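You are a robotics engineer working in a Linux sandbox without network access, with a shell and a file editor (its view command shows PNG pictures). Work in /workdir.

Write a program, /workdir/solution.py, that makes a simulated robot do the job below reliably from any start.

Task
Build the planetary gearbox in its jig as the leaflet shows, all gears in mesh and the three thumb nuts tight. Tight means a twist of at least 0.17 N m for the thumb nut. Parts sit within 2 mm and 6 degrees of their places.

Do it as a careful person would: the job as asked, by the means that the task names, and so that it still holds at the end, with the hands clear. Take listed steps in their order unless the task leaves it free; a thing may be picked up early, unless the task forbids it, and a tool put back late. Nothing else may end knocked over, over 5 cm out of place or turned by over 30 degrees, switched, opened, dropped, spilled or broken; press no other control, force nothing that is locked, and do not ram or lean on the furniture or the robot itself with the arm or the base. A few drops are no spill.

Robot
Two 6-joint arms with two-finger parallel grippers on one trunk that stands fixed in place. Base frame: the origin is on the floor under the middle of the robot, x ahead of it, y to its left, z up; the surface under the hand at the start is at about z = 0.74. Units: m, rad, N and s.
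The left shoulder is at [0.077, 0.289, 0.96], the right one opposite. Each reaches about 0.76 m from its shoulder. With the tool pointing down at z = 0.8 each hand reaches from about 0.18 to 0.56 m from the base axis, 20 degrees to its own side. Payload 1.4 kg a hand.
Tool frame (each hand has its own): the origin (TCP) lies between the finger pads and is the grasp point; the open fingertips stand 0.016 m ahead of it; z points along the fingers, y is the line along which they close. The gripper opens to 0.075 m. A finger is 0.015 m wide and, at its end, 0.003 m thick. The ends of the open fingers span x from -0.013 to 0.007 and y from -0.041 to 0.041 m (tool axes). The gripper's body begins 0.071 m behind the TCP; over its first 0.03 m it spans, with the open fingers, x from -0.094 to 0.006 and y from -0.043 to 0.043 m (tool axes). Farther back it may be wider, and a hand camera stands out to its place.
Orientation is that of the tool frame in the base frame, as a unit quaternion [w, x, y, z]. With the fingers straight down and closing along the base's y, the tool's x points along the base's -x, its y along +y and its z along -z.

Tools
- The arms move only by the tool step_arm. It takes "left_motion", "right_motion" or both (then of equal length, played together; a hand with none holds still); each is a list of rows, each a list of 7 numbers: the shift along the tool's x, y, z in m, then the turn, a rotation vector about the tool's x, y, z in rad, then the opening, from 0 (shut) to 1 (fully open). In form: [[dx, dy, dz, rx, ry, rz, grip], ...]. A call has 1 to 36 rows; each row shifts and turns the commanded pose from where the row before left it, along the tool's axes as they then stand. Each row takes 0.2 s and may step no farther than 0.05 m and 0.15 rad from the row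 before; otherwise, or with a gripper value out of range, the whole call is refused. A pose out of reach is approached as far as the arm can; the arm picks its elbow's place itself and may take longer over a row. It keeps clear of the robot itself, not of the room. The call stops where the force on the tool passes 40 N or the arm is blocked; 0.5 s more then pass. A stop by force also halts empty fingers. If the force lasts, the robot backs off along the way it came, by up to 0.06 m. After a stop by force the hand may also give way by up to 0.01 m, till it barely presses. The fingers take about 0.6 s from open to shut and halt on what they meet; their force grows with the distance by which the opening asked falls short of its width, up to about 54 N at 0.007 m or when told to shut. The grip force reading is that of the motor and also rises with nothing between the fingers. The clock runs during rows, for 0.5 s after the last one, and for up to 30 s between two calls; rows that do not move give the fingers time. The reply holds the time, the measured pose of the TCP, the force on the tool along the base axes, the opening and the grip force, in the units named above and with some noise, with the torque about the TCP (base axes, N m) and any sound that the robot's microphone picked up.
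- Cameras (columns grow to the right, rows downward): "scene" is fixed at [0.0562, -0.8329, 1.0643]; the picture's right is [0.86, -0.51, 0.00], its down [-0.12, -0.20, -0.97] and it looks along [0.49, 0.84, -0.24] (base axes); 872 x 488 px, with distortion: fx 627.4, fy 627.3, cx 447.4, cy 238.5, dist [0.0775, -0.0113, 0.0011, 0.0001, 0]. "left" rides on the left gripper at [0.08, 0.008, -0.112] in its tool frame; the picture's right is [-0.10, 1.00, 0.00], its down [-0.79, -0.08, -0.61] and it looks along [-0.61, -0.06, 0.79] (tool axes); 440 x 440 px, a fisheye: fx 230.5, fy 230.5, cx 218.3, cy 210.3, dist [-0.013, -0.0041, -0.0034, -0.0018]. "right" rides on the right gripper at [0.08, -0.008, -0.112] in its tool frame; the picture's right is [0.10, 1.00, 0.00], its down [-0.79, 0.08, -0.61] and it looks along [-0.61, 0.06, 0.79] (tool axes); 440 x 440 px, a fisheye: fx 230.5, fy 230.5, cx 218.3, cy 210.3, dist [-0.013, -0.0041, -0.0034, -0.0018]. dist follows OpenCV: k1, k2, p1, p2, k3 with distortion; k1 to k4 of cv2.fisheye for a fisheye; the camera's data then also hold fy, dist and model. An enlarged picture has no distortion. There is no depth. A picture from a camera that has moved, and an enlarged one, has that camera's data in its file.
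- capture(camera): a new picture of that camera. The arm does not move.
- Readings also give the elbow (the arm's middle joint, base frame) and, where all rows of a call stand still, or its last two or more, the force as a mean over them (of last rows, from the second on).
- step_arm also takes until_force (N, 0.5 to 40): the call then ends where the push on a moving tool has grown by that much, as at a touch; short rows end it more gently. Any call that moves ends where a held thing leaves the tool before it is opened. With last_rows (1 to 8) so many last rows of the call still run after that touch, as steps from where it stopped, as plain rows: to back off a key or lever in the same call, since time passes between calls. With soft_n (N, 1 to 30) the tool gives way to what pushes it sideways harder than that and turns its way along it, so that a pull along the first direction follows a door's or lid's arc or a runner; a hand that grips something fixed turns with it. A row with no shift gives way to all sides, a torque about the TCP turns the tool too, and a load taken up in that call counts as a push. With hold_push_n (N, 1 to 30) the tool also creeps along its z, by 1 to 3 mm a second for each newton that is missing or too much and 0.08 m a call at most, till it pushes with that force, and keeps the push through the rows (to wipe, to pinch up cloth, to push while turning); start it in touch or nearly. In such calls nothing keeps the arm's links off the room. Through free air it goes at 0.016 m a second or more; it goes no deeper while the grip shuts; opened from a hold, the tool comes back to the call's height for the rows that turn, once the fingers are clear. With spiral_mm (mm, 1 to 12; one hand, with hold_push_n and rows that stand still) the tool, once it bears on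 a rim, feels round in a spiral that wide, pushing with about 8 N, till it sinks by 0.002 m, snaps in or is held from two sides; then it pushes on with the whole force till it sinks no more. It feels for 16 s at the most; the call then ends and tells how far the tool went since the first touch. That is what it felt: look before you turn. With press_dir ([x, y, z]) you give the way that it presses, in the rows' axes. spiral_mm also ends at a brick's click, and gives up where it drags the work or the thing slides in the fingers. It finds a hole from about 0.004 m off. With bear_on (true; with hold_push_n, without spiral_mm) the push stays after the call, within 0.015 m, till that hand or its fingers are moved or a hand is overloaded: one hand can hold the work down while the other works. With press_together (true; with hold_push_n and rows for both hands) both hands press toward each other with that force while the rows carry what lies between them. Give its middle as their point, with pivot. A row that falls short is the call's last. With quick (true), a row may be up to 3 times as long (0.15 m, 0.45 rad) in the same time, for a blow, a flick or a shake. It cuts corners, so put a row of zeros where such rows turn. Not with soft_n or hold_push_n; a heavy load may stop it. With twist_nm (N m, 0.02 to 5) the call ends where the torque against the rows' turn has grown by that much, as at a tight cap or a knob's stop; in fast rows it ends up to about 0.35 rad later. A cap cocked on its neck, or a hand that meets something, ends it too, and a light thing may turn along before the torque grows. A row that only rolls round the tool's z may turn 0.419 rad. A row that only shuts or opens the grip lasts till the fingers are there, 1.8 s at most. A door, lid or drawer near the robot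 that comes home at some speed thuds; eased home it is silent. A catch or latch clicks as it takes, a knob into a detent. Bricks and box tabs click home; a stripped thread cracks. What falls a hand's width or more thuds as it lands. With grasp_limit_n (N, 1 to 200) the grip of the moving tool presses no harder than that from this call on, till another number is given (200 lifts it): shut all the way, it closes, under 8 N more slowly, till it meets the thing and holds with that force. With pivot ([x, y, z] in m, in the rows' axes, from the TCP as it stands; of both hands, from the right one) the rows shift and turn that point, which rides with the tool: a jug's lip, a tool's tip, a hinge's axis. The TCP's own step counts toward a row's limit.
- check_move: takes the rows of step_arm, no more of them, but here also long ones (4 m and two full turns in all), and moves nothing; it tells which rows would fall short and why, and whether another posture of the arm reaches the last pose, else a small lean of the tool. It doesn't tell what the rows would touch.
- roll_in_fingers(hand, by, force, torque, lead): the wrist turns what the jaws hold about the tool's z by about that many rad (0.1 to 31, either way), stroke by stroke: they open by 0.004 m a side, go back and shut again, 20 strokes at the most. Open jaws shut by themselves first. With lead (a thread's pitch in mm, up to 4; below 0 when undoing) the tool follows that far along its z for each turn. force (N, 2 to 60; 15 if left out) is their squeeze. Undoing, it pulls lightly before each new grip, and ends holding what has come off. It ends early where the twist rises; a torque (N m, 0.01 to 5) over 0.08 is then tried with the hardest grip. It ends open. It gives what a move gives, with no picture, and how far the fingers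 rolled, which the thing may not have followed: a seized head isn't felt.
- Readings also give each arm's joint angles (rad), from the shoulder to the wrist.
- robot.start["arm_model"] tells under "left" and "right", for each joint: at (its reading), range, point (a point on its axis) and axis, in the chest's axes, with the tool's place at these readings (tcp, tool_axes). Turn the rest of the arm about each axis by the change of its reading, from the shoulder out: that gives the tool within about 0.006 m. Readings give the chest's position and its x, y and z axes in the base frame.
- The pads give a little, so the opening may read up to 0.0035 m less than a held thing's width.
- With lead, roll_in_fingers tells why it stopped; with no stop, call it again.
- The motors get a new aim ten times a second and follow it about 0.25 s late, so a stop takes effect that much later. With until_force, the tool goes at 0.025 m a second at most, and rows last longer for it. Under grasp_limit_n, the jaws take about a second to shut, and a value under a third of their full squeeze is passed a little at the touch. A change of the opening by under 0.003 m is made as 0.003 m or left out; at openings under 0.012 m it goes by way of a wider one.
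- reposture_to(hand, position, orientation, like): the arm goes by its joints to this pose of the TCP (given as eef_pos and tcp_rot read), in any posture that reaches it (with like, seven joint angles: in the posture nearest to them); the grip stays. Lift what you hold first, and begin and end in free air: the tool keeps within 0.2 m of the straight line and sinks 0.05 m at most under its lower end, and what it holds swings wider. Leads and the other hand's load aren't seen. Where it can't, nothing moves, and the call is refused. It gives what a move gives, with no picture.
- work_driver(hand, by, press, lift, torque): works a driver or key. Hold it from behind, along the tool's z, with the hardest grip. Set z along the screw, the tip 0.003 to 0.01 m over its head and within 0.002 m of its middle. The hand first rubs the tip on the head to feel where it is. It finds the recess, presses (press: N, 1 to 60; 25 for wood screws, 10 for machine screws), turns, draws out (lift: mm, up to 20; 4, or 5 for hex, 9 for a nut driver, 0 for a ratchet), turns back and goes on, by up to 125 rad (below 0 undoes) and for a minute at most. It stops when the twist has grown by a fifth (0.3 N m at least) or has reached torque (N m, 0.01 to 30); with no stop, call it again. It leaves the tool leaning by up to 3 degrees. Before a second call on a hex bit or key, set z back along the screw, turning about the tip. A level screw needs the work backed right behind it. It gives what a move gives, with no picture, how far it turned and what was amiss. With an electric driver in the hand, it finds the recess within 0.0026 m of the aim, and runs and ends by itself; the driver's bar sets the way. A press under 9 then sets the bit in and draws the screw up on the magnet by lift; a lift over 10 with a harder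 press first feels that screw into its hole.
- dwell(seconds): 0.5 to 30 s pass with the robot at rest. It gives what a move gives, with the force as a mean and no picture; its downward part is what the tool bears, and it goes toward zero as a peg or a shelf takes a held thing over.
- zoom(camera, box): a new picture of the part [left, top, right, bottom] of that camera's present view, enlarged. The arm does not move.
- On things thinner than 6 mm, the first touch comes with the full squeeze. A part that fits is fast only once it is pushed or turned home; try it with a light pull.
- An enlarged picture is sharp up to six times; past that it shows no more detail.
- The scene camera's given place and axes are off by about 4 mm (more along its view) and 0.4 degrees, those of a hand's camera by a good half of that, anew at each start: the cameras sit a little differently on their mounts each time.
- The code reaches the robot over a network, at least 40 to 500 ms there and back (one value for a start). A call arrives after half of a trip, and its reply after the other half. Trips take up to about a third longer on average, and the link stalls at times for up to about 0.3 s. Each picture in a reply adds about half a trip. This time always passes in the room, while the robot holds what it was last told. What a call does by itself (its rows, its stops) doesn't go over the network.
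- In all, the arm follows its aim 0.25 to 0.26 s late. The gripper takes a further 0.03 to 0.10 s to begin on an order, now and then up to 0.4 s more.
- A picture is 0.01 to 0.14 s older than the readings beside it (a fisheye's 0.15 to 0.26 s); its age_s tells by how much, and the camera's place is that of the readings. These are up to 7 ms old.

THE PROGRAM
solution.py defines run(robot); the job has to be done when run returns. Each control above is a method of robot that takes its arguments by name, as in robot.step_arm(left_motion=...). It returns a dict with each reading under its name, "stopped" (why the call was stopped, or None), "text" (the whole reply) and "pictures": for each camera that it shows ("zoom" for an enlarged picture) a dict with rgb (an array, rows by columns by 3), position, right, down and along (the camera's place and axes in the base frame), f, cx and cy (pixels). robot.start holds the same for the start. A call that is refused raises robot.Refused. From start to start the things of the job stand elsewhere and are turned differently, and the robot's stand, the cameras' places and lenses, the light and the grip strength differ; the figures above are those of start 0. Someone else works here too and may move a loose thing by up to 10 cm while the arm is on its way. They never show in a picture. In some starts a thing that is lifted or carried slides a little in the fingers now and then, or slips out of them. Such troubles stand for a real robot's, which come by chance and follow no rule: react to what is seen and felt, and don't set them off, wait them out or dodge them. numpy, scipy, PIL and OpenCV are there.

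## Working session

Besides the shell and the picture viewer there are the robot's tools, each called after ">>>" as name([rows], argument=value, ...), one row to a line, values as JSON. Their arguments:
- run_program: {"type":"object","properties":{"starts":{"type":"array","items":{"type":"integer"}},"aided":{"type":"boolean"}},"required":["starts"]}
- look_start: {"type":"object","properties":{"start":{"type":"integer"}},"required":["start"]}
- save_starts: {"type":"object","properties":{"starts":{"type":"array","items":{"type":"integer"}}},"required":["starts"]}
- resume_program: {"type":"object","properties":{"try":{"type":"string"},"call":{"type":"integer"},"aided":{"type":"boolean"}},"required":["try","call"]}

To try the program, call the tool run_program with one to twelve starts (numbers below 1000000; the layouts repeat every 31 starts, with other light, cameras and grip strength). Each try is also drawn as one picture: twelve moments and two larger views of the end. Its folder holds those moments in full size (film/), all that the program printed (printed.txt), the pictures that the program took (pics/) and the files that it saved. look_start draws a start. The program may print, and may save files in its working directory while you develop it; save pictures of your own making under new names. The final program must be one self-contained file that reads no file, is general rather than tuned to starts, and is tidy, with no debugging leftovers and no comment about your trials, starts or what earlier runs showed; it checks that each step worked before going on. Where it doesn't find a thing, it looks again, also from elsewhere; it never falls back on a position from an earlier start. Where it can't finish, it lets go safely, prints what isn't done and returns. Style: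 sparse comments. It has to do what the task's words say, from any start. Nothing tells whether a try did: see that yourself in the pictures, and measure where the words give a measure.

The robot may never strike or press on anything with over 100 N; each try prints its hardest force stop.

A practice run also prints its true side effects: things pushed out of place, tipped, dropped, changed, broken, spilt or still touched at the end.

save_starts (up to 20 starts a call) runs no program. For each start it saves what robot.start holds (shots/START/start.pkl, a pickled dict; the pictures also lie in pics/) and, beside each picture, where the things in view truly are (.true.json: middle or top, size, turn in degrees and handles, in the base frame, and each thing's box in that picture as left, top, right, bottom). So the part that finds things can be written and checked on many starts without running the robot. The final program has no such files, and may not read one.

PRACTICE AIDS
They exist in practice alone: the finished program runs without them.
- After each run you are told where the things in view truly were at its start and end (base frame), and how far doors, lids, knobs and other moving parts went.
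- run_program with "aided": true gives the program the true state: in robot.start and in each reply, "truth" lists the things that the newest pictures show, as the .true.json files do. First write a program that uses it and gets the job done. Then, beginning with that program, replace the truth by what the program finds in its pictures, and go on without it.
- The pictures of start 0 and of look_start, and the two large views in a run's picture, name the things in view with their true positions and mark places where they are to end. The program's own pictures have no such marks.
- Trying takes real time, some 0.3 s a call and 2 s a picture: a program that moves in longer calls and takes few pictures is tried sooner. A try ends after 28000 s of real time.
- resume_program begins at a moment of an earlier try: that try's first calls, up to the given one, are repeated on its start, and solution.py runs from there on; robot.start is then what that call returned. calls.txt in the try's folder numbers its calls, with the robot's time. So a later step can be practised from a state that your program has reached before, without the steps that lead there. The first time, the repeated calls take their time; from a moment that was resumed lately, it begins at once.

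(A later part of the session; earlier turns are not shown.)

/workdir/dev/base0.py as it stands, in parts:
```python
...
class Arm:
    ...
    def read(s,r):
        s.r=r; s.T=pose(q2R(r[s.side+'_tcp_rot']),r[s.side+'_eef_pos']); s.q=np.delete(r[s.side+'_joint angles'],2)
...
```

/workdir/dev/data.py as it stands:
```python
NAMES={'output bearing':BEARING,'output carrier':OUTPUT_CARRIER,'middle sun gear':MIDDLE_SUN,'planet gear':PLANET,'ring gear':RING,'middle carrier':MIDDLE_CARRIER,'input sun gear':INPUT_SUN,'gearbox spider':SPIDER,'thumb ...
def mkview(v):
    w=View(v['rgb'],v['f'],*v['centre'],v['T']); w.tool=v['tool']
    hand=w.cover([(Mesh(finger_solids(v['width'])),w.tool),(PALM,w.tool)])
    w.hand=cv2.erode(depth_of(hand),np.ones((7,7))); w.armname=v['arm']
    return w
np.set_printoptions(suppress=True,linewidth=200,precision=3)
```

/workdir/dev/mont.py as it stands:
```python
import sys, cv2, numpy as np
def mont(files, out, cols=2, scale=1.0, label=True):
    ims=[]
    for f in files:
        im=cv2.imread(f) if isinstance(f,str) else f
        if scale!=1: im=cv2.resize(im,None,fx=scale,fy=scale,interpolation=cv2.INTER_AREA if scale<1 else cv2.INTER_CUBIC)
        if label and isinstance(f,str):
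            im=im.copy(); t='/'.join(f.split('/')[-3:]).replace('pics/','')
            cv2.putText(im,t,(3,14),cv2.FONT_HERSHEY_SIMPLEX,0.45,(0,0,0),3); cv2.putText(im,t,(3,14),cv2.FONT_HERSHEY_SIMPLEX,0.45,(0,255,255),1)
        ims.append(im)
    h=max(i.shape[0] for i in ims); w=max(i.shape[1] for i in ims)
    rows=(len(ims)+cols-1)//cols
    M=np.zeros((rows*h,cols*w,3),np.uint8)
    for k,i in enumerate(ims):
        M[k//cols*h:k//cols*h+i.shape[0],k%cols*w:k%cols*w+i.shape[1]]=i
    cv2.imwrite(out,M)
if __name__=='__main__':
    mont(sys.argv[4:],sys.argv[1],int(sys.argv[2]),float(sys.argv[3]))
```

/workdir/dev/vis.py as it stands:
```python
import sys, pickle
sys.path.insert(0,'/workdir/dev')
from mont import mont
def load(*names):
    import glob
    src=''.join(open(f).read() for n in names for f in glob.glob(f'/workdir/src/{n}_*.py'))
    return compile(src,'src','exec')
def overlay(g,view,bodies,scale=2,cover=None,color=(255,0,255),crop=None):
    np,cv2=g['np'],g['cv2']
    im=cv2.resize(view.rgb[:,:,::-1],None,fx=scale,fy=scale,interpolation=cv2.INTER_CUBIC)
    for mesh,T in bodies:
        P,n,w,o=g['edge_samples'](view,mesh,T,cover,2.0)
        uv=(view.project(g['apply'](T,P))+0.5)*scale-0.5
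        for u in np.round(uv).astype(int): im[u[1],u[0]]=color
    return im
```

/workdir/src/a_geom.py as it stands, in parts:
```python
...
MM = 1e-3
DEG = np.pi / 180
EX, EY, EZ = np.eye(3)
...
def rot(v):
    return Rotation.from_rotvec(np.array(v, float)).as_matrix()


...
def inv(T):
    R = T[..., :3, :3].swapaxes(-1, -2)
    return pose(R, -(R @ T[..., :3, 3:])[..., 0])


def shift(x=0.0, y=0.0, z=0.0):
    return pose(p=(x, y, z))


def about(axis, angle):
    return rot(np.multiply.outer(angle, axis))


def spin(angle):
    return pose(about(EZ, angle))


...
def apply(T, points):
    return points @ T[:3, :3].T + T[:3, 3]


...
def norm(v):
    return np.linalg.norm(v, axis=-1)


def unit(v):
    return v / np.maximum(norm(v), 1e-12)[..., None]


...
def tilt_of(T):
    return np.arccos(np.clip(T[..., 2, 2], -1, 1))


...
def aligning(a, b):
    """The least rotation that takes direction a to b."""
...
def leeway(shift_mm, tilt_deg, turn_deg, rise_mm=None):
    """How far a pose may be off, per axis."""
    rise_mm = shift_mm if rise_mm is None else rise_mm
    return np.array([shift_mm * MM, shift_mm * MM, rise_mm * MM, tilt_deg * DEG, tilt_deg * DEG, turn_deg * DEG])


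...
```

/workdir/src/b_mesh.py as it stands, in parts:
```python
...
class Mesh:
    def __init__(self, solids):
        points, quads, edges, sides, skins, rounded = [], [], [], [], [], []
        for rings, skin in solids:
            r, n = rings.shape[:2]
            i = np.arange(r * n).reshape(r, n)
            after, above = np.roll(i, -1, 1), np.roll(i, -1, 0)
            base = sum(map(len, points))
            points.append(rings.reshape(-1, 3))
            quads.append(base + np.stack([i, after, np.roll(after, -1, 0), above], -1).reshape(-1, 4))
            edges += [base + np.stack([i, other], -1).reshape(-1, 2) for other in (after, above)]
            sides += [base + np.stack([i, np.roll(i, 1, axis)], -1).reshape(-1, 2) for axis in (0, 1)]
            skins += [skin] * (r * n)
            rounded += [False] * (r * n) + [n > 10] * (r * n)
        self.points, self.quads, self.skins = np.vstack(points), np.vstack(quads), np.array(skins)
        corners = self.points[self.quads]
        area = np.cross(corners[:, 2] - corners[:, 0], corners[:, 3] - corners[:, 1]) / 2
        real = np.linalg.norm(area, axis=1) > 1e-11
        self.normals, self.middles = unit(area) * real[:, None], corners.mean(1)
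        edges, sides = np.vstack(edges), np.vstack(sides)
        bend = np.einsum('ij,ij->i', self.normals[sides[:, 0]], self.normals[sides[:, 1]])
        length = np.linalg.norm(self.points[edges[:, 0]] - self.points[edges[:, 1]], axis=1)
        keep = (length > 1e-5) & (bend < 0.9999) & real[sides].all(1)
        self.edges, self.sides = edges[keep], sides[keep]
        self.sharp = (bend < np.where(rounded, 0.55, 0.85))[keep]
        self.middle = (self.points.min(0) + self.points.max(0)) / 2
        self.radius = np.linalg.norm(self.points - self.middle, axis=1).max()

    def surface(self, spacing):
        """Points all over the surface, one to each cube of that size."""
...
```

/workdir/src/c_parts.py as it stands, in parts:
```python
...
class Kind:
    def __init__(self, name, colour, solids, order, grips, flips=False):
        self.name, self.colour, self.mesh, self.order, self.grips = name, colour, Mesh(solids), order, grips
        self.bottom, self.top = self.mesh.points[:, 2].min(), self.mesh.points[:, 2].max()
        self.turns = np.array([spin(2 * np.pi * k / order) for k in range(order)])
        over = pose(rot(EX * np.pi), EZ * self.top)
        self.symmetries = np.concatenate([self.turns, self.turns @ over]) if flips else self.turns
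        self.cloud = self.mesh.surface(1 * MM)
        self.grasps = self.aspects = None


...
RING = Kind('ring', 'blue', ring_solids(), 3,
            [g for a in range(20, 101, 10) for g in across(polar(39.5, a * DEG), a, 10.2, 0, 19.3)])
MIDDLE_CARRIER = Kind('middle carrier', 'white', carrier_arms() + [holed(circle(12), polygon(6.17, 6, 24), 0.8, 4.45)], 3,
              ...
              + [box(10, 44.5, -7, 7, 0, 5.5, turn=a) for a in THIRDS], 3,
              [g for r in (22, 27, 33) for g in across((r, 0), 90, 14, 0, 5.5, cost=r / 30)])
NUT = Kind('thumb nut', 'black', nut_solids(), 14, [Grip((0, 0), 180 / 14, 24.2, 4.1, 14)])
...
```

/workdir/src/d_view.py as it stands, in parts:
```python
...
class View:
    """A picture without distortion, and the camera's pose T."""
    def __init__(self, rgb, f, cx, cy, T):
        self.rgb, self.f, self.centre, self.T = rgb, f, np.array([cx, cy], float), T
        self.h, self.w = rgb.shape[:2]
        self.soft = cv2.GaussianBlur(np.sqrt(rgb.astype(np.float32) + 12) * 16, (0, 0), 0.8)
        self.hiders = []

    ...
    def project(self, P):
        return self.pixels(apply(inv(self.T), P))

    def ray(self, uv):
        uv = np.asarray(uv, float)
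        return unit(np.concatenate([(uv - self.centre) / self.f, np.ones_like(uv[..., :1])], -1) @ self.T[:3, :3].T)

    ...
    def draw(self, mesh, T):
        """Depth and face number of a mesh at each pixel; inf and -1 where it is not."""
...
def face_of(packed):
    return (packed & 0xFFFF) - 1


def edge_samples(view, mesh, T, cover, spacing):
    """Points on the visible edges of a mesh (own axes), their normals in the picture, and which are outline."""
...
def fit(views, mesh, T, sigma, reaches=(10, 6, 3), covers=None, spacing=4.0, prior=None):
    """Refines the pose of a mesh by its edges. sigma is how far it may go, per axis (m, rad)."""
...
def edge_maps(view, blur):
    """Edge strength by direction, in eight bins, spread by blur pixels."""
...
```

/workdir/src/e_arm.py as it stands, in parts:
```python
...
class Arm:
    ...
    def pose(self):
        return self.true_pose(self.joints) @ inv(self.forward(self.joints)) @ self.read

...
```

View /workdir/dev/a.png

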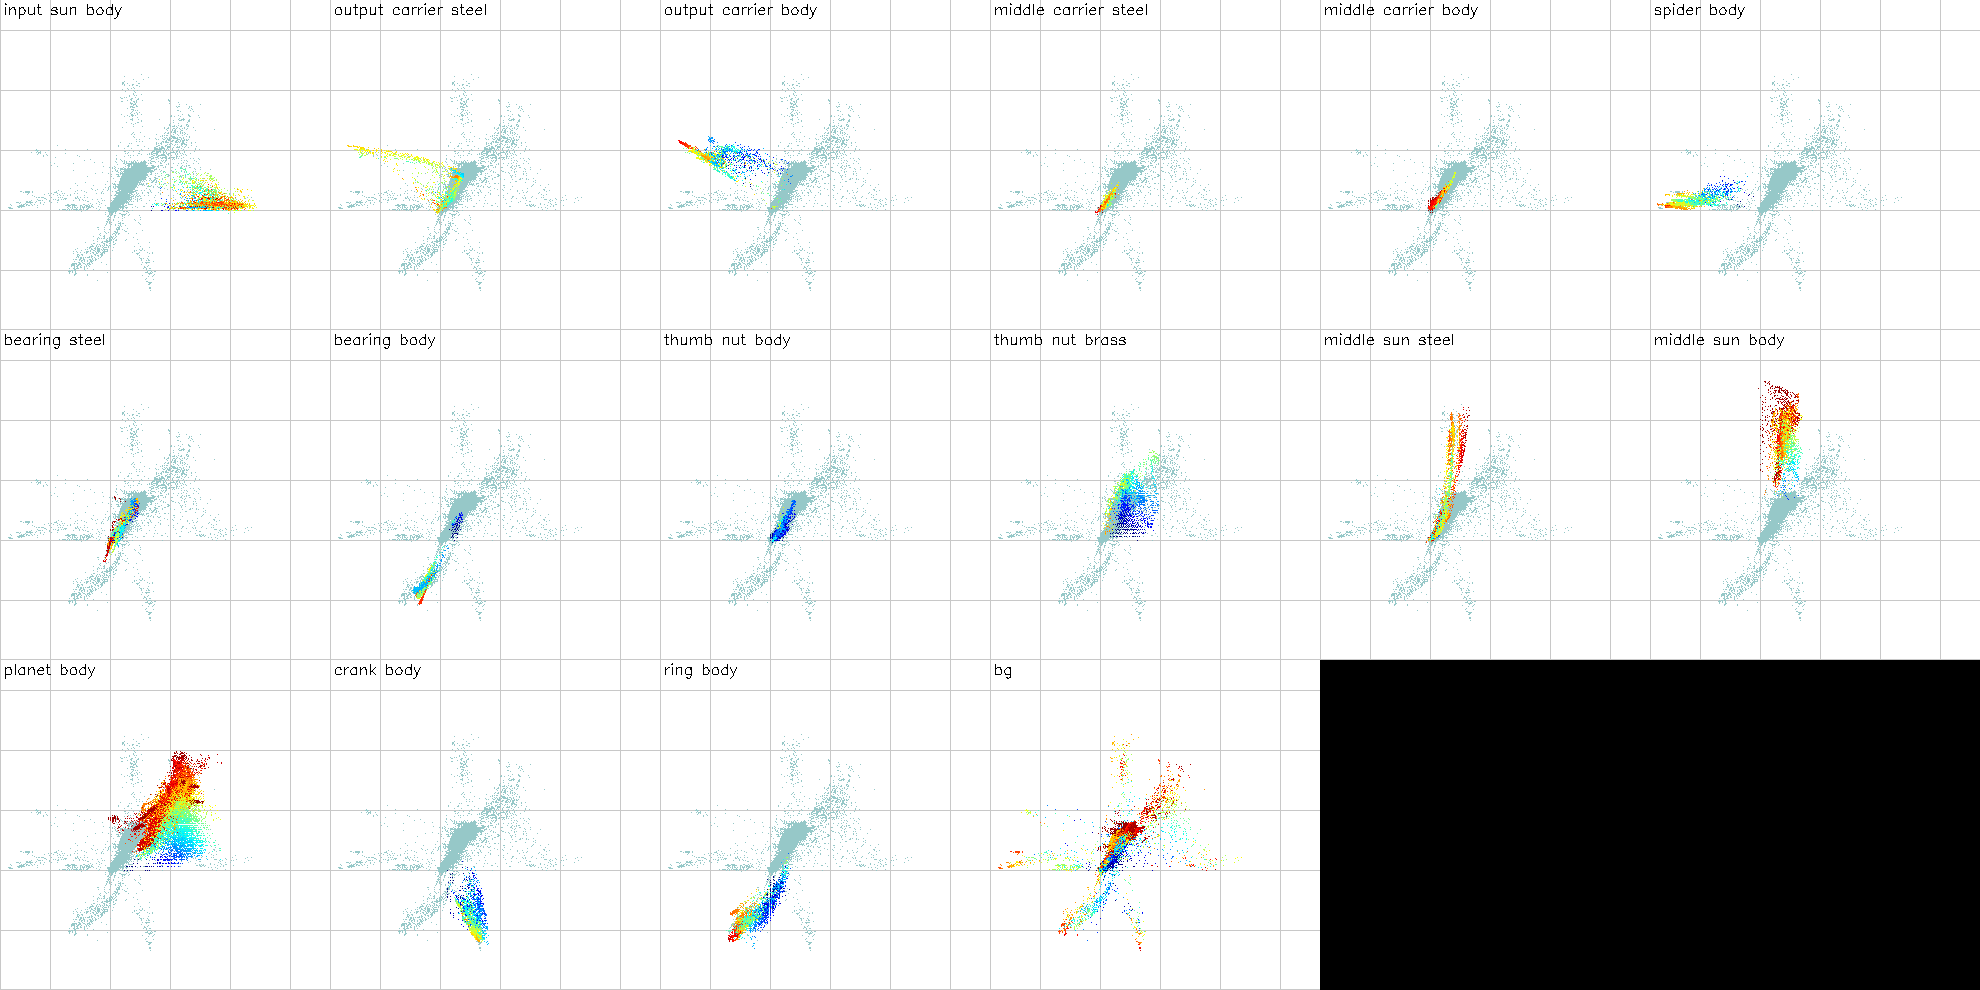

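```bash
cd /workdir && cat > src/dd_find.py <<'E'


# ---------------------------------------------------------------- finding a part of a known kind in any pose

PATCH = 18      # a part's radius in a search patch, in cells


def ramp(x, none, full):
    return np.clip((x - none) / (full - none), 0, 1)


def colour_map(view, colour, distance):
    """How much each pixel looks like a colour, from 0 to 1."""
    if colour not in view.colours:
        rgb = cv2.GaussianBlur(view.rgb.astype(np.float32), (0, 0), 1)
        red, green, blue = np.moveaxis(np.log(rgb + 15) - 0.43 * np.log(270 - rgb), -1, 0)
        a, b = red - green, green - blue
        wide = np.ones((int(0.018 * view.f / distance) * 2 + 1,) * 2)
        view.colours[colour] = {
            'red': lambda: ramp(a, 0.6, 0.9) * ramp(b - 0.12 * a, 0.25, 0.05),
            'orange': lambda: ramp(a, 0.58, 0.85) * ramp(b - 0.12 * a, 0.05, 0.25) * ramp(b - 2 * a, 0.3, 0),
            'yellow': lambda: ramp(b - 0.6 * a, 0.55, 0.85) * ramp(a, -0.2, 0) * ramp(a, 0.9, 0.7),
            'green': lambda: ramp(a, -0.15, -0.4) * ramp(b, 0.35, 0.55),
            'teal': lambda: ramp(a, -0.2, -0.5) * ramp(b, 0.55, 0.35) * ramp(b, -0.3, -0.1),
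            'blue': lambda: ramp(b, -0.08, -0.3) * ramp(a + 0.2 * b, 0.2, 0.05) * ramp(a - b, -0.2, 0),
            'purple': lambda: ramp(b, -0.08, -0.3) * ramp(a + 0.2 * b, 0.05, 0.2),
            'white': lambda: ramp(cv2.morphologyEx(blue, cv2.MORPH_TOPHAT, wide), 0.3, 0.6) * ramp(np.hypot(a, b), 0.55, 0.35),
            'black': lambda: (ramp(cv2.morphologyEx(red, cv2.MORPH_BLACKHAT, wide), 0.3, 0.8) * ramp(red, 3.1, 2.5)
                              * ramp(np.hypot(a - 0.15, b - 0.25), 0.6, 0.4)),
        }[colour]().astype(np.float32)
    return view.colours[colour]


def silhouette(view, mesh, T, rim):
    """The pixels that show a part's own colour, and those just around it."""
    face = face_of(view.draw(mesh, T))
    grown = cv2.dilate((face >= 0).astype(np.uint8), np.ones((2 * rim + 1,) * 2))
    return (face >= 0) & (mesh.skins == 'body')[face], (face < 0) & (grown > 0)


def aspects(kind):
    """A part as seen from all sides: its rotation in the camera's axes, its edges, its inside and its surround."""
    if kind.aspects is None:
        kind.aspects, sector = [], 2 * np.pi / kind.order
        stage = View(np.zeros((180, 180, 3), np.uint8), 70 * 0.25 / kind.mesh.radius, 90, 90, shift(z=-0.25))

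        def some(rows, count):
            return rows[np.linspace(0, len(rows) - 1, min(len(rows), count)).astype(int)]

        for slant in np.arange(0, 91 if kind.flips else 181, 10) * DEG:
            count = int(np.ceil(sector * np.sin(slant) / np.clip(sector / 3, 10 * DEG, 14 * DEG) - 1e-6)) or 1
            for azimuth in np.arange(count) * sector / count:
                R = about(EX, np.pi - slant) @ about(EZ, azimuth)
                T = pose(R, -R @ kind.mesh.middle)
                P, normal, _, outline = edge_samples(stage, kind.mesh, T, None, 4.0)
                use = np.r_[some(np.flatnonzero(outline), 90), some(np.flatnonzero(~outline), 70 if kind.mesh.radius < 0.03 else 25)]
                spots = [stage.project(apply(T, P[use]))]
                spots += [some(np.argwhere(mask[::2, ::2].T) * 2, 60) for mask in silhouette(stage, kind.mesh, T, 8)]
                kind.aspects.append((R, np.arctan2(*normal[use].T[::-1]), *((s - 90) * PATCH / 70 for s in spots)))
    return kind.aspects


def alike(kind, A, B, apart, angle):
    if norm(apply(A, kind.mesh.middle) - apply(B, kind.mesh.middle)) > apart:
        return False
    return (np.einsum('ij,kij->k', A[:3, :3], (B @ kind.symmetries)[:, :3, :3]) > 1 + 2 * np.cos(angle)).any()


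def guesses(view, kind, middle, reach, counts=(3, 7)):
    """Likely poses of a part that lies about at middle: some upright ones and some of any tilt."""
    cell = kind.mesh.radius / PATCH
    n = int(reach / cell) + 1
    half = int(PATCH * 1.35) + n
    camera = pose(aligning(EZ, unit(middle - view.T[:3, 3])), view.T[:3, 3])
    distance = norm(middle - camera[:3, 3])
    patch = View(np.zeros((6 * half + 1, 6 * half + 1, 3), np.uint8), 3 * distance / cell, 3 * half, 3 * half, camera)
    grid = np.stack(np.meshgrid(np.arange(patch.w), np.arange(patch.h)), -1)
    source = view.project(camera[:3, 3] + patch.ray(grid)).astype(np.float32)
    patch.soft, colour = (cv2.remap(cv2.GaussianBlur(image, (0, 0), max(0.4 * view.f / patch.f, 0.3)), source, None,
                                    cv2.INTER_LINEAR, borderMode=cv2.BORDER_REPLICATE)
                          for image in (view.soft, colour_map(view, kind.colour, distance)))
    edges = edge_maps(patch, 1.8)
    layers = np.concatenate([edges - 0.7 * edges.mean(0), [cv2.GaussianBlur(colour, (0, 0), 1.5)]])[:, ::3, ::3].copy()
    windows = np.lib.stride_tricks.sliding_window_view(layers, (2 * n + 1,) * 2, (1, 2))
    rolls = np.arange(0, 360, 7.5) * DEG
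    turns = about(EZ, rolls)

    def gather(layer, spots):
        at = np.round(spots @ turns[:, :2, :2].swapaxes(1, 2)).astype(int) + half - n
        return windows[layer, at[..., 1], at[..., 0]].sum(1).reshape(len(at), -1) / max(len(spots), 1)

    found = []
    for R, angles, rim, inside, around in aspects(kind):
        merit = gather(np.round((angles + rolls[:, None]) / np.pi * 8).astype(int) % 8, rim)
        merit += (0.5 if kind.mesh.radius > 0.03 else 0.15) * (gather(8, inside) - gather(8, around))
        best = merit.argmax(1)
        found += zip(merit.max(1), camera[:3, :3] @ turns @ R, best % (2 * n + 1) - n, best // (2 * n + 1) - n)
    found.sort(key=lambda f: -f[0])
    upright = [f for f in found if (abs(f[1][2, 2]) if kind.flips else f[1][2, 2]) > np.cos(11 * DEG)]
    chosen = []
    for group, total in zip((upright, found), np.cumsum(counts)):
        for _, R, du, dv in group[:300]:
            T = pose(R, middle + camera[:3, :2] @ (du, dv) * cell - R @ kind.mesh.middle)
            if len(chosen) < total and not any(alike(kind, T, other, 3 * cell, 14 * DEG) for other in chosen):
                chosen.append(T)
    return chosen


def match(view, kind, starts, cover):
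    """Fits a part from each start and rates the outcome by edges and colour; the best comes first."""
    fits = []
    for T in starts:
        found = fit([view], kind.mesh, T, leeway(5, 12, 12), (16, 11, 7, 5, 3), [cover])
        found.T = kind.upward(found.T)
        distance = norm(apply(found.T, kind.mesh.middle) - view.T[:3, 3])
        colour, free = colour_map(view, kind.colour, distance), cover > distance
        inside, around = (colour[mask & free] for mask in silhouette(view, kind.mesh, found.T, int(0.002 * view.f / distance) + 1))
        found.colour = inside.sum() / (len(inside) + 30) - around.sum() / (len(around) + 30)
        found.merit = (found.score + 0.25 * found.colour + 0.06 * (tilt_of(found.T) < 5 * DEG)) * min(1, found.count / 60)
        fits.append(found)
    return sorted(fits, key=lambda f: -f.merit)
E
python - <<'E'
import re
p='/workdir/src/c_parts.py'; s=open(p).read()
s=s.replace("""        self.turns = np.array([spin(2 * np.pi * k / order) for k in range(order)])
        over = pose(rot(EX * np.pi), EZ * self.top)
        self.symmetries = np.concatenate([self.turns, self.turns @ over]) if flips else self.turns
        self.cloud = self.mesh.surface(1 * MM)
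        self.grasps = self.aspects = None
""","""        self.turns = spin(2 * np.pi * np.arange(order) / order)
        self.flips, self.over = flips, pose(rot(EX * np.pi), EZ * self.top)
        self.symmetries = np.concatenate([self.turns, self.turns @ self.over]) if flips else self.turns
        self.cloud = self.mesh.surface(1 * MM)
        self.grasps = self.aspects = None

    def upward(self, T):
        return T @ self.over if self.flips and T[2, 2] < 0 else T
""")
s=s.replace("a, 10.2, 0, 19.3)])","a, 10.2, 0, 19.3)], flips=True)").replace("cost=r / 30)])","cost=r / 30)], flips=True)")
open(p,'w').write(s)
p='/workdir/src/d_view.py'; s=open(p).read()
s=s.replace("self.hiders = []","self.colours = {}")
open(p,'w').write(s)
E
cat > dev/t22.py <<'E'
from vis import *
import time
exec(load('a','b','c','d','dd')); exec(open('dev/data.py').read())
ims=[]; res={}
for s in sys.argv[1:]:
    D=pickle.load(open(f'runs/010_start{s}/log.pkl','rb'))
    for i,c in enumerate(D['close']):
        t=c['t']; kind=NAMES[t['name']]; aspects(kind)
        for j,v in enumerate(c['views']):
            w=mkview(v); mid=np.array(t['centre'])+D['off']
            t0=time.time()
            G=guesses(w,kind,mid,0.6*kind.mesh.radius+0.004); t1=time.time()
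            F=match(w,kind,G,w.hand); t2=time.time()
            f=F[0]
            tl=tilt_of(f.T)/DEG
            err=min(abs(tl-t['tilt']),abs(180-tl-t['tilt']) if kind.flips else 999)
            other=[x for x in F if not alike(kind,x.T,f.T,0.008,16*DEG)]
            print(s,i,j,kind.name,t['tilt'],'-> %.0f'%tl,'edge %.2f col %.2f merit %.2f next %.2f n %d'%(f.score,f.colour,f.merit,other[0].merit if other else 0,f.count),'%.1f %.1f'%(t1-t0,t2-t1),((apply(f.T,kind.mesh.middle)-mid)*1e3).round(1),'BAD' if err>7 else '')
            res[s,i,j]=(f.T,f.score,err)
            if err>7 or f.merit<0.6: ims.append(cv2.resize(overlay(globals(),w,[(kind.mesh,f.T)],1),(400,400)))
mont(ims,'dev/a%s.png'%sys.argv[1],4,1)
pickle.dump(res,open('dev/poses_%s.pkl'%sys.argv[1],'wb'))
E
export OMP_NUM_THREADS=1; (python dev/t22.py 3 21 24 29 > dev/o2.txt &) ; sleep 5; python dev/t22.py 2 8 9 28 > dev/o1.txt; sleep 3; cat dev/o1.txt dev/o2.txt | sort -k4,5 | awk '{print}' | grep -v "planet 0" 
```

```text
2 4 0 bearing 0 -> 1 edge 0.55 col 0.98 merit 0.85 next 0.74 n 453 0.1 0.2 [-0.1 -0.3 -2.5] 
21 0 0 bearing 0 -> 2 edge 0.55 col 0.96 merit 0.85 next 0.76 n 497 0.1 0.2 [ 2.4 -0.8 -2.6] 
29 7 0 bearing 0 -> 1 edge 0.58 col 0.89 merit 0.86 next 0.69 n 549 0.1 0.2 [ 4.6  0.  -2. ] 
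3 3 0 bearing 0 -> 3 edge 0.60 col 0.99 merit 0.91 next 0.76 n 478 0.1 0.2 [-0.1  1.2 -2.5] 
8 3 0 bearing 0 -> 2 edge 0.57 col 0.97 merit 0.87 next 0.75 n 412 0.1 0.2 [ 0.9  0.7 -1.3] 
9 7 0 bearing 0 -> 1 edge 0.64 col 0.97 merit 0.94 next 0.76 n 448 0.1 0.2 [-0.   0.4 -2.5] 
24 7 0 bearing 47 -> 23 edge 0.48 col 0.88 merit 0.70 next 0.70 n 431 0.1 0.2 [-4.1  0.2 -2.6] BAD
24 7 1 bearing 47 -> 51 edge 0.41 col 0.94 merit 0.65 next 0.61 n 682 0.1 0.2 [-1.6  2.8 -0.3] 
28 0 0 bearing 55 -> 55 edge 0.57 col 0.93 merit 0.80 next 0.70 n 439 0.1 0.2 [-3.   0.3  1.2] 
28 0 1 bearing 55 -> 50 edge 0.51 col 0.00 merit 0.51 next 0.35 n 276 0.1 0.2 [-1.9 -1.6 -0.3] 
2 8 0 crank 0 -> 1 edge 0.68 col 0.92 merit 0.97 next 0.63 n 318 1.2 0.1 [-1.3  1.6  0.2] 
21 4 0 crank 0 -> 1 edge 0.74 col 0.93 merit 1.04 next 0.52 n 301 1.1 0.1 [3.  1.2 1. ] 
24 6 0 crank 0 -> 1 edge 0.62 col 0.84 merit 0.89 next 0.52 n 301 1.3 0.1 [-0.  -0.5  1.8] 
28 6 0 crank 0 -> 1 edge 0.67 col 0.90 merit 0.95 next 0.55 n 306 1.2 0.1 [-3.9  1.   1.6] 
29 0 0 crank 0 -> 1 edge 0.70 col 0.85 merit 0.98 next 0.49 n 287 1.2 0.1 [12.9 -4.6  4.8] 
3 5 0 crank 0 -> 0 edge 0.73 col 0.93 merit 1.03 next 0.55 n 295 1.1 0.1 [-0.6 -0.2  0.6] 
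9 0 0 crank 21 -> 21 edge 0.71 col 0.88 merit 0.93 next 0.55 n 309 1.3 0.1 [ 3.1 -1.7  0.7] 
9 0 1 crank 21 -> 21 edge 0.67 col 0.78 merit 0.87 next 0.58 n 311 1.3 0.2 [ 4.9 -0.8  1. ] 
8 6 0 crank 92 -> 92 edge 0.63 col 0.85 merit 0.84 next 0.63 n 205 1.3 0.1 [ 3.2 -2.1 -0.8] 
8 6 1 crank 92 -> 93 edge 0.70 col 0.85 merit 0.92 next 0.78 n 219 1.3 0.2 [ 4.9 -1.9 -1. ] 
2 0 0 input sun 112 -> 112 edge 0.56 col 0.93 merit 0.79 next 0.72 n 434 0.3 0.2 [-1.2 -3.5  4.1] 
2 0 1 input sun 112 -> 112 edge 0.58 col 0.95 merit 0.82 next 0.73 n 637 0.3 0.2 [-0.3 -1.7  2.3] 
21 5 0 input sun 0 -> 0 edge 0.53 col 0.87 merit 0.80 next 0.73 n 399 0.3 0.2 [-0.7  0.7  1.2] 
24 5 0 input sun 112 -> 112 edge 0.45 col 0.90 merit 0.68 next 0.64 n 418 0.3 0.2 [-0.7 -0.2  3.3] 
24 5 1 input sun 112 -> 112 edge 0.54 col 0.93 merit 0.77 next 0.74 n 572 0.3 0.3 [-1.3  3.2  3.2] 
28 3 0 input sun 0 -> 1 edge 0.64 col 0.63 merit 0.85 next 0.78 n 450 0.3 0.2 [-2.4 -0.2  1.5] 
29 4 0 input sun 112 -> 113 edge 0.54 col 0.92 merit 0.77 next 0.62 n 416 0.3 0.2 [ 6.3 -6.4  2.9] 
29 4 1 input sun 112 -> 113 edge 0.66 col 0.95 merit 0.90 next 0.85 n 544 0.3 0.2 [ 6.6 -3.9  1.5] 
3 6 0 input sun 0 -> 0 edge 0.64 col 0.79 merit 0.89 next 0.82 n 453 0.3 0.2 [-1.4  0.7  1. ] 
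8 5 0 input sun 0 -> 0 edge 0.62 col 0.70 merit 0.85 next 0.78 n 467 0.3 0.2 [-0.1 -0.7  2.3] 
9 3 0 input sun 0 -> 1 edge 0.60 col 0.80 merit 0.86 next 0.78 n 456 0.3 0.2 [0.5 0.2 1.8] 
2 2 0 middle carrier 0 -> 1 edge 0.64 col 0.79 merit 0.90 next 0.90 n 410 0.3 0.2 [-6.7  8.9  1.3] 
21 2 0 middle carrier 0 -> 0 edge 0.71 col 0.75 merit 0.96 next 0.87 n 379 0.3 0.2 [2.6 0.3 0.9] 
24 2 0 middle carrier 0 -> 1 edge 0.59 col 0.71 merit 0.83 next 0.75 n 419 0.3 0.2 [ 0.2 -0.7  2.2] 
28 2 0 middle carrier 0 -> 1 edge 0.67 col 0.67 merit 0.90 next 0.81 n 439 0.3 0.2 [-2.   0.7  0.8] 
29 3 0 middle carrier 0 -> 0 edge 0.69 col 0.73 merit 0.93 next 0.84 n 401 0.3 0.2 [ 6.3 -0.6  2.1] 
3 1 0 middle carrier 0 -> 1 edge 0.67 col 0.82 merit 0.93 next 0.93 n 446 0.3 0.2 [ 0.4 -0.   2.7] 
8 1 0 middle carrier 0 -> 0 edge 0.70 col 0.75 merit 0.95 next 0.87 n 398 0.4 0.2 [2.9 0.7 2. ] 
9 2 0 middle carrier 0 -> 0 edge 0.69 col 0.70 merit 0.92 next 0.81 n 360 0.3 0.2 [2.2 0.4 1.8] 
2 6 0 middle sun 125 -> 126 edge 0.57 col 0.96 merit 0.81 next 0.79 n 475 0.3 0.2 [-2.1  1.2  1.8] 
2 6 1 middle sun 125 -> 125 edge 0.57 col 0.96 merit 0.81 next 0.81 n 619 0.3 0.2 [-0.2 -0.9 -0. ] 
21 11 0 middle sun 0 -> 1 edge 0.63 col 0.89 merit 0.92 next 0.86 n 409 0.3 0.2 [-2.8  1.6  1.3] 
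24 4 0 middle sun 0 -> 1 edge 0.43 col 0.90 merit 0.72 next 0.70 n 424 0.3 0.2 [-1.1  0.2  3.5] 
28 5 0 middle sun 0 -> 1 edge 0.57 col 0.90 merit 0.86 next 0.81 n 425 0.3 0.2 [-4.3  0.3  2.3] 
29 6 0 middle sun 0 -> 0 edge 0.60 col 0.87 merit 0.88 next 0.82 n 453 0.3 0.2 [-0.7 -3.8  0.6] 
3 4 0 middle sun 42 -> 42 edge 0.51 col 0.88 merit 0.73 next 0.70 n 452 0.3 0.2 [-1.4  0.3  3.2] 
3 4 1 middle sun 42 -> 42 edge 0.62 col 0.94 merit 0.86 next 0.79 n 670 0.3 0.2 [-1.3 -0.4  1.3] 
8 4 0 middle sun 0 -> 0 edge 0.63 col 0.92 merit 0.91 next 0.84 n 428 0.3 0.2 [-0.4 -1.6  2. ] 
9 5 0 middle sun 45 -> 45 edge 0.50 col 0.90 merit 0.73 next 0.69 n 402 0.3 0.2 [ 1.8 -0.7  2.9] 
9 5 1 middle sun 45 -> 44 edge 0.62 col 0.93 merit 0.86 next 0.79 n 673 0.3 0.2 [ 3.1 -4.1  1.2] 
2 1 0 output carrier 0 -> 1 edge 0.71 col 0.92 merit 1.00 next 0.50 n 366 0.3 0.2 [-0.5  1.2  0.8] 
21 8 0 output carrier 0 -> 0 edge 0.67 col 0.93 merit 0.96 next 0.73 n 326 0.3 0.2 [11.7 -1.   0.5] 
24 1 0 output carrier 56 -> 56 edge 0.53 col 0.82 merit 0.73 next 0.49 n 360 0.3 0.2 [ 5.9 -4.5 -5.6] 
24 1 1 output carrier 56 -> 55 edge 0.51 col 0.81 merit 0.72 next 0.46 n 332 0.3 0.2 [ 5.3 -2.8 -6.8] 
28 1 0 output carrier 0 -> 1 edge 0.70 col 0.89 merit 0.99 next 0.72 n 362 0.3 0.2 [7.8 2.1 1.2] 
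29 1 0 output carrier 0 -> 0 edge 0.69 col 0.89 merit 0.97 next 0.75 n 344 0.3 0.2 [5.5 3.5 1.8] 
3 0 0 output carrier 0 -> 0 edge 0.68 col 0.95 merit 0.98 next 0.97 n 341 0.3 0.2 [ 8.6 -7.   1. ] 
8 0 0 output carrier 0 -> 0 edge 0.69 col 0.93 merit 0.98 next 0.45 n 342 0.4 0.2 [ 7.4 -6.2  1.3] 
9 1 0 output carrier 56 -> 55 edge 0.68 col 0.90 merit 0.90 next 0.47 n 311 0.4 0.2 [ 6.6 -5.4  1.8] 
9 1 1 output carrier 56 -> 55 edge 0.60 col 0.87 merit 0.82 next 0.61 n 281 0.4 0.2 [ 5.2 -3.2  1.1] 
29 13 0 planet 180 -> 1 edge 0.74 col 0.24 merit 0.85 next 0.52 n 333 0.2 0.2 [-13.8   2.9   1.8] 
29 13 1 planet 180 -> 1 edge 0.63 col 0.85 merit 0.91 next 0.42 n 583 0.2 0.3 [-13.2  -1.6   1. ] 
24 13 0 planet 38 -> 38 edge 0.52 col 0.82 merit 0.72 next 0.48 n 370 0.1 0.2 [-1.1  1.   3.4] 
24 13 1 planet 38 -> 38 edge 0.64 col 0.95 merit 0.88 next 0.47 n 589 0.1 0.2 [1.1 2.3 1.9] 
9 13 0 planet 41 -> 41 edge 0.64 col 0.88 merit 0.86 next 0.45 n 374 0.2 0.2 [-4.9  1.   2.8] 
9 13 1 planet 41 -> 41 edge 0.62 col 0.96 merit 0.86 next 0.45 n 583 0.2 0.2 [-1.2  2.4  3.8] 
2 11 0 planet 43 -> 43 edge 0.58 col 0.92 merit 0.81 next 0.53 n 393 0.1 0.2 [0.4 2.2 1.5] 
2 11 1 planet 43 -> 42 edge 0.62 col 0.85 merit 0.83 next 0.31 n 566 0.1 0.2 [0.8 4.2 1.6] 
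29 12 0 planet 47 -> 47 edge 0.61 col 0.91 merit 0.84 next 0.49 n 419 0.2 0.2 [-12.5  -0.8   3.5] 
29 12 1 planet 47 -> 47 edge 0.62 col 0.87 merit 0.84 next 0.39 n 609 0.2 0.2 [-12.7  -7.    0.4] 
3 14 0 planet 53 -> 53 edge 0.58 col 0.91 merit 0.81 next 0.54 n 370 0.1 0.2 [-0.8  3.   1.4] 
3 14 1 planet 53 -> 53 edge 0.62 col 0.92 merit 0.85 next 0.45 n 589 0.1 0.2 [-0.5  0.   1.3] 
3 11 0 planet 55 -> 55 edge 0.60 col 0.92 merit 0.83 next 0.46 n 372 0.1 0.2 [-1.8  2.1  1.3] 
3 11 1 planet 55 -> 55 edge 0.59 col 0.92 merit 0.82 next 0.42 n 596 0.1 0.2 [-0.2 -0.1  2.6] 
21 7 0 planet 90 -> 90 edge 0.60 col 0.87 merit 0.82 next 0.51 n 352 0.1 0.2 [-1.8 -0.1  2.3] 
21 7 1 planet 90 -> 90 edge 0.68 col 0.81 merit 0.88 next 0.51 n 585 0.1 0.2 [-3.4  1.9  1.6] 
24 11 0 planet 90 -> 90 edge 0.64 col 0.84 merit 0.85 next 0.50 n 361 0.1 0.2 [-1.8  0.8  3.7] 
24 11 1 planet 90 -> 90 edge 0.52 col 0.93 merit 0.75 next 0.33 n 459 0.1 0.2 [0.5 3.  2.8] 
8 8 0 planet 90 -> 90 edge 0.57 col 0.85 merit 0.78 next 0.47 n 379 0.1 0.2 [-2.3 -3.4  1.4] 
8 8 1 planet 90 -> 89 edge 0.55 col 0.91 merit 0.78 next 0.41 n 544 0.1 0.2 [ 0.6 -3.2  1.1] 
2 10 0 ring 0 -> 0 edge 0.60 col 0.82 merit 0.87 next 0.87 n 1015 0.2 0.3 [-11.6  -4.7  -1.6] 
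2 9 0 ring 0 -> 0 edge 0.68 col 0.78 merit 0.94 next 0.42 n 846 0.2 0.3 [ 2.1  0.9 -0.4] 
21 10 0 ring 0 -> 0 edge 0.68 col 0.87 merit 0.96 next 0.75 n 927 0.1 0.3 [-0.8  2.8 -0.1] 
21 15 0 ring 0 -> 0 edge 0.70 col 0.79 merit 0.96 next 0.77 n 912 0.2 0.3 [  2.5 -11.6  -1.5] 
24 10 0 ring 0 -> 0 edge 0.70 col 0.89 merit 0.98 next 0.98 n 969 0.2 0.3 [ -6.8 -13.2  -0.8] 
28 10 0 ring 0 -> 0 edge 0.68 col 0.83 merit 0.95 next 0.57 n 979 0.2 0.3 [ 6.8 14.  -1.4] 
29 8 0 ring 0 -> 0 edge 0.68 col 0.91 merit 0.97 next 0.96 n 1033 0.2 0.4 [ 1.4 -8.5 -1.9] 
3 8 0 ring 0 -> 0 edge 0.68 col 0.83 merit 0.94 next 0.94 n 904 0.1 0.3 [-10.   -8.7  -1.4] 
3 9 0 ring 0 -> 0 edge 0.67 col 0.88 merit 0.95 next 0.40 n 1039 0.1 0.3 [-12.1  -6.2  -2. ] 
8 10 0 ring 0 -> 0 edge 0.57 col 0.89 merit 0.86 next 0.66 n 1042 0.2 0.3 [-2.2  2.1 -1.4] 
9 10 0 ring 0 -> 0 edge 0.68 col 0.87 merit 0.95 next 0.38 n 1053 0.2 0.3 [-1.6 -0.5 -1.9] 
29 15 0 ring 11 -> 11 edge 0.68 col 0.87 merit 0.90 next 0.71 n 1158 0.2 0.4 [-12.    5.4  -1.9] 
29 15 1 ring 11 -> 10 edge 0.60 col 0.85 merit 0.81 next 0.41 n 1010 0.2 0.3 [-11.7   2.3  -1.4] 
24 9 0 ring 12 -> 12 edge 0.69 col 0.85 merit 0.90 next 0.69 n 947 0.2 0.3 [12.1 -6.7 -2.1] 
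24 9 1 ring 12 -> 12 edge 0.62 col 0.88 merit 0.84 next 0.60 n 877 0.2 0.3 [  1.7 -13.5  -0.4] 
9 15 0 ring 12 -> 12 edge 0.62 col 0.88 merit 0.84 next 0.83 n 955 0.2 0.3 [ 9.8  5.8 -2.7] 
9 15 1 ring 12 -> 11 edge 0.56 col 0.87 merit 0.77 next 0.58 n 887 0.2 0.3 [ 9.8  8.1 -1.5] 
28 15 0 ring 13 -> 13 edge 0.59 col 0.83 merit 0.80 next 0.60 n 940 0.2 0.3 [14.7 -8.5  0.9] 
28 15 1 ring 13 -> 13 edge 0.40 col 0.64 merit 0.56 next 0.54 n 884 0.2 0.3 [17.9 -7.2  0.5] 
8 15 0 ring 13 -> 12 edge 0.58 col 0.85 merit 0.79 next 0.61 n 1101 0.2 0.3 [-11.6  -5.6   2.5] 
8 15 1 ring 13 -> 12 edge 0.50 col 0.79 merit 0.70 next 0.53 n 1011 0.1 0.3 [-4.6  2.6 -0.9] 
2 3 0 spider 0 -> 1 edge 0.76 col 0.89 merit 1.05 next 1.04 n 394 0.2 0.2 [-18.8 -13.4   0.6] 
21 3 0 spider 0 -> 0 edge 0.80 col 0.89 merit 1.08 next 1.07 n 367 0.1 0.2 [3.2 0.9 0.4] 
24 3 0 spider 0 -> 0 edge 0.67 col 0.86 merit 0.95 next 0.94 n 388 0.2 0.2 [-16.9 -14.9   0.1] 
28 4 0 spider 0 -> 1 edge 0.75 col 0.84 merit 1.02 next 1.01 n 407 0.2 0.2 [-2.9 -0.7  0.9] 
29 2 0 spider 0 -> 0 edge 0.77 col 0.88 merit 1.04 next 1.03 n 351 0.2 0.2 [ -6.6 -11.7   1.6] 
3 2 0 spider 0 -> 1 edge 0.73 col 0.88 merit 1.01 next 1.00 n 411 0.2 0.2 [-0.1 -0.9  1.5] 
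8 2 0 spider 0 -> 0 edge 0.78 col 0.87 merit 1.05 next 1.05 n 385 0.2 0.2 [-13.6 -12.7   0.5] 
9 4 0 spider 0 -> 0 edge 0.76 col 0.87 merit 1.04 next 1.04 n 352 0.2 0.2 [3.4 1.6 0.2] 
2 5 0 thumb nut 0 -> 1 edge 0.58 col 0.43 merit 0.75 next 0.60 n 188 0.2 0.1 [-2.   0.7  1.8] 
21 1 0 thumb nut 60 -> 60 edge 0.60 col 0.47 merit 0.71 next 0.44 n 190 0.3 0.2 [ 1.9 -2.   3.3] 
21 1 1 thumb nut 60 -> 60 edge 0.54 col 0.52 merit 0.66 next 0.40 n 246 0.2 0.2 [ 1.7 -0.2  2.1] 
24 0 0 thumb nut 0 -> 2 edge 0.53 col 0.32 merit 0.67 next 0.48 n 197 0.3 0.2 [-0.2 -0.5  4.6] 
28 7 0 thumb nut 0 -> 1 edge 0.67 col 0.39 merit 0.83 next 0.47 n 162 0.2 0.2 [-3.5 -0.6  2.9] 
29 5 0 thumb nut 0 -> 0 edge 0.70 col 0.65 merit 0.92 next 0.54 n 149 0.2 0.2 [7.4 0.3 4.9] 
3 7 0 thumb nut 0 -> 1 edge 0.58 col 0.47 merit 0.76 next 0.60 n 185 0.2 0.1 [-1.5  1.1  1.4] 
8 9 0 thumb nut 38 -> 41 edge 0.64 col 0.39 merit 0.74 next 0.60 n 165 0.2 0.2 [-1.5 -2.   1.2] 
8 9 1 thumb nut 38 -> 38 edge 0.59 col 0.55 merit 0.73 next 0.42 n 314 0.3 0.2 [ 2.2 -2.8  1.5] 
9 6 0 thumb nut 38 -> 42 edge 0.53 col 0.41 merit 0.64 next 0.52 n 180 0.2 0.2 [ 1.3 -0.2  2.4] 
9 6 1 thumb nut 38 -> 39 edge 0.56 col 0.46 merit 0.68 next 0.33 n 290 0.2 0.2 [ 2.  -2.6  1.1] 
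```

```bash
cd /workdir && sed -i 's|self.middle = (self.points.min(0) + self.points.max(0)) / 2|self.middle = self.points.mean(0)|' src/b_mesh.py && cat > dev/t24.py <<'E'
from vis import *
exec(load('a','b','c','d','dd')); exec(open('dev/data.py').read())
res={**pickle.load(open('dev/poses_2.pkl','rb')),**pickle.load(open('dev/poses_3.pkl','rb'))}
ims=[]
for s in ('2','8','9','28','3','21','24','29'):
    D=pickle.load(open(f'runs/010_start{s}/log.pkl','rb'))
    for i,c in enumerate(D['close']):
        kind=NAMES[c['t']['name']]
        if kind.name!=sys.argv[1]: continue
        for j,v in enumerate(c['views']):
            T,sc,err=res[s,i,j]; w=mkview(v)
            f=fit([w],kind.mesh,T,leeway(5,5,5),(6,4,3),[w.hand]); T=f.T
            m=apply(T,kind.mesh.middle); u=w.project(m); r=int(kind.mesh.radius*1.15*w.f/apply(inv(w.T),m)[2]); k=4
            x0,y0=np.maximum((u-r).astype(int),0)
            for b in ([],[(kind.mesh,T)]):
                im=overlay(globals(),w,b,k) ; 
                if b:
                    mk=((im==(255,0,255)).all(2)).astype(np.uint8); im[cv2.dilate(mk,np.ones((2,2)))>0]=(255,0,255)
                ims.append(cv2.resize(im[y0*k:(y0+2*r)*k,x0*k:(x0+2*r)*k],(330,330),interpolation=cv2.INTER_AREA))
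mont(ims[:24],'dev/a.png',6,1)
E
python dev/t24.py bearing
```

```text
(no output)
```

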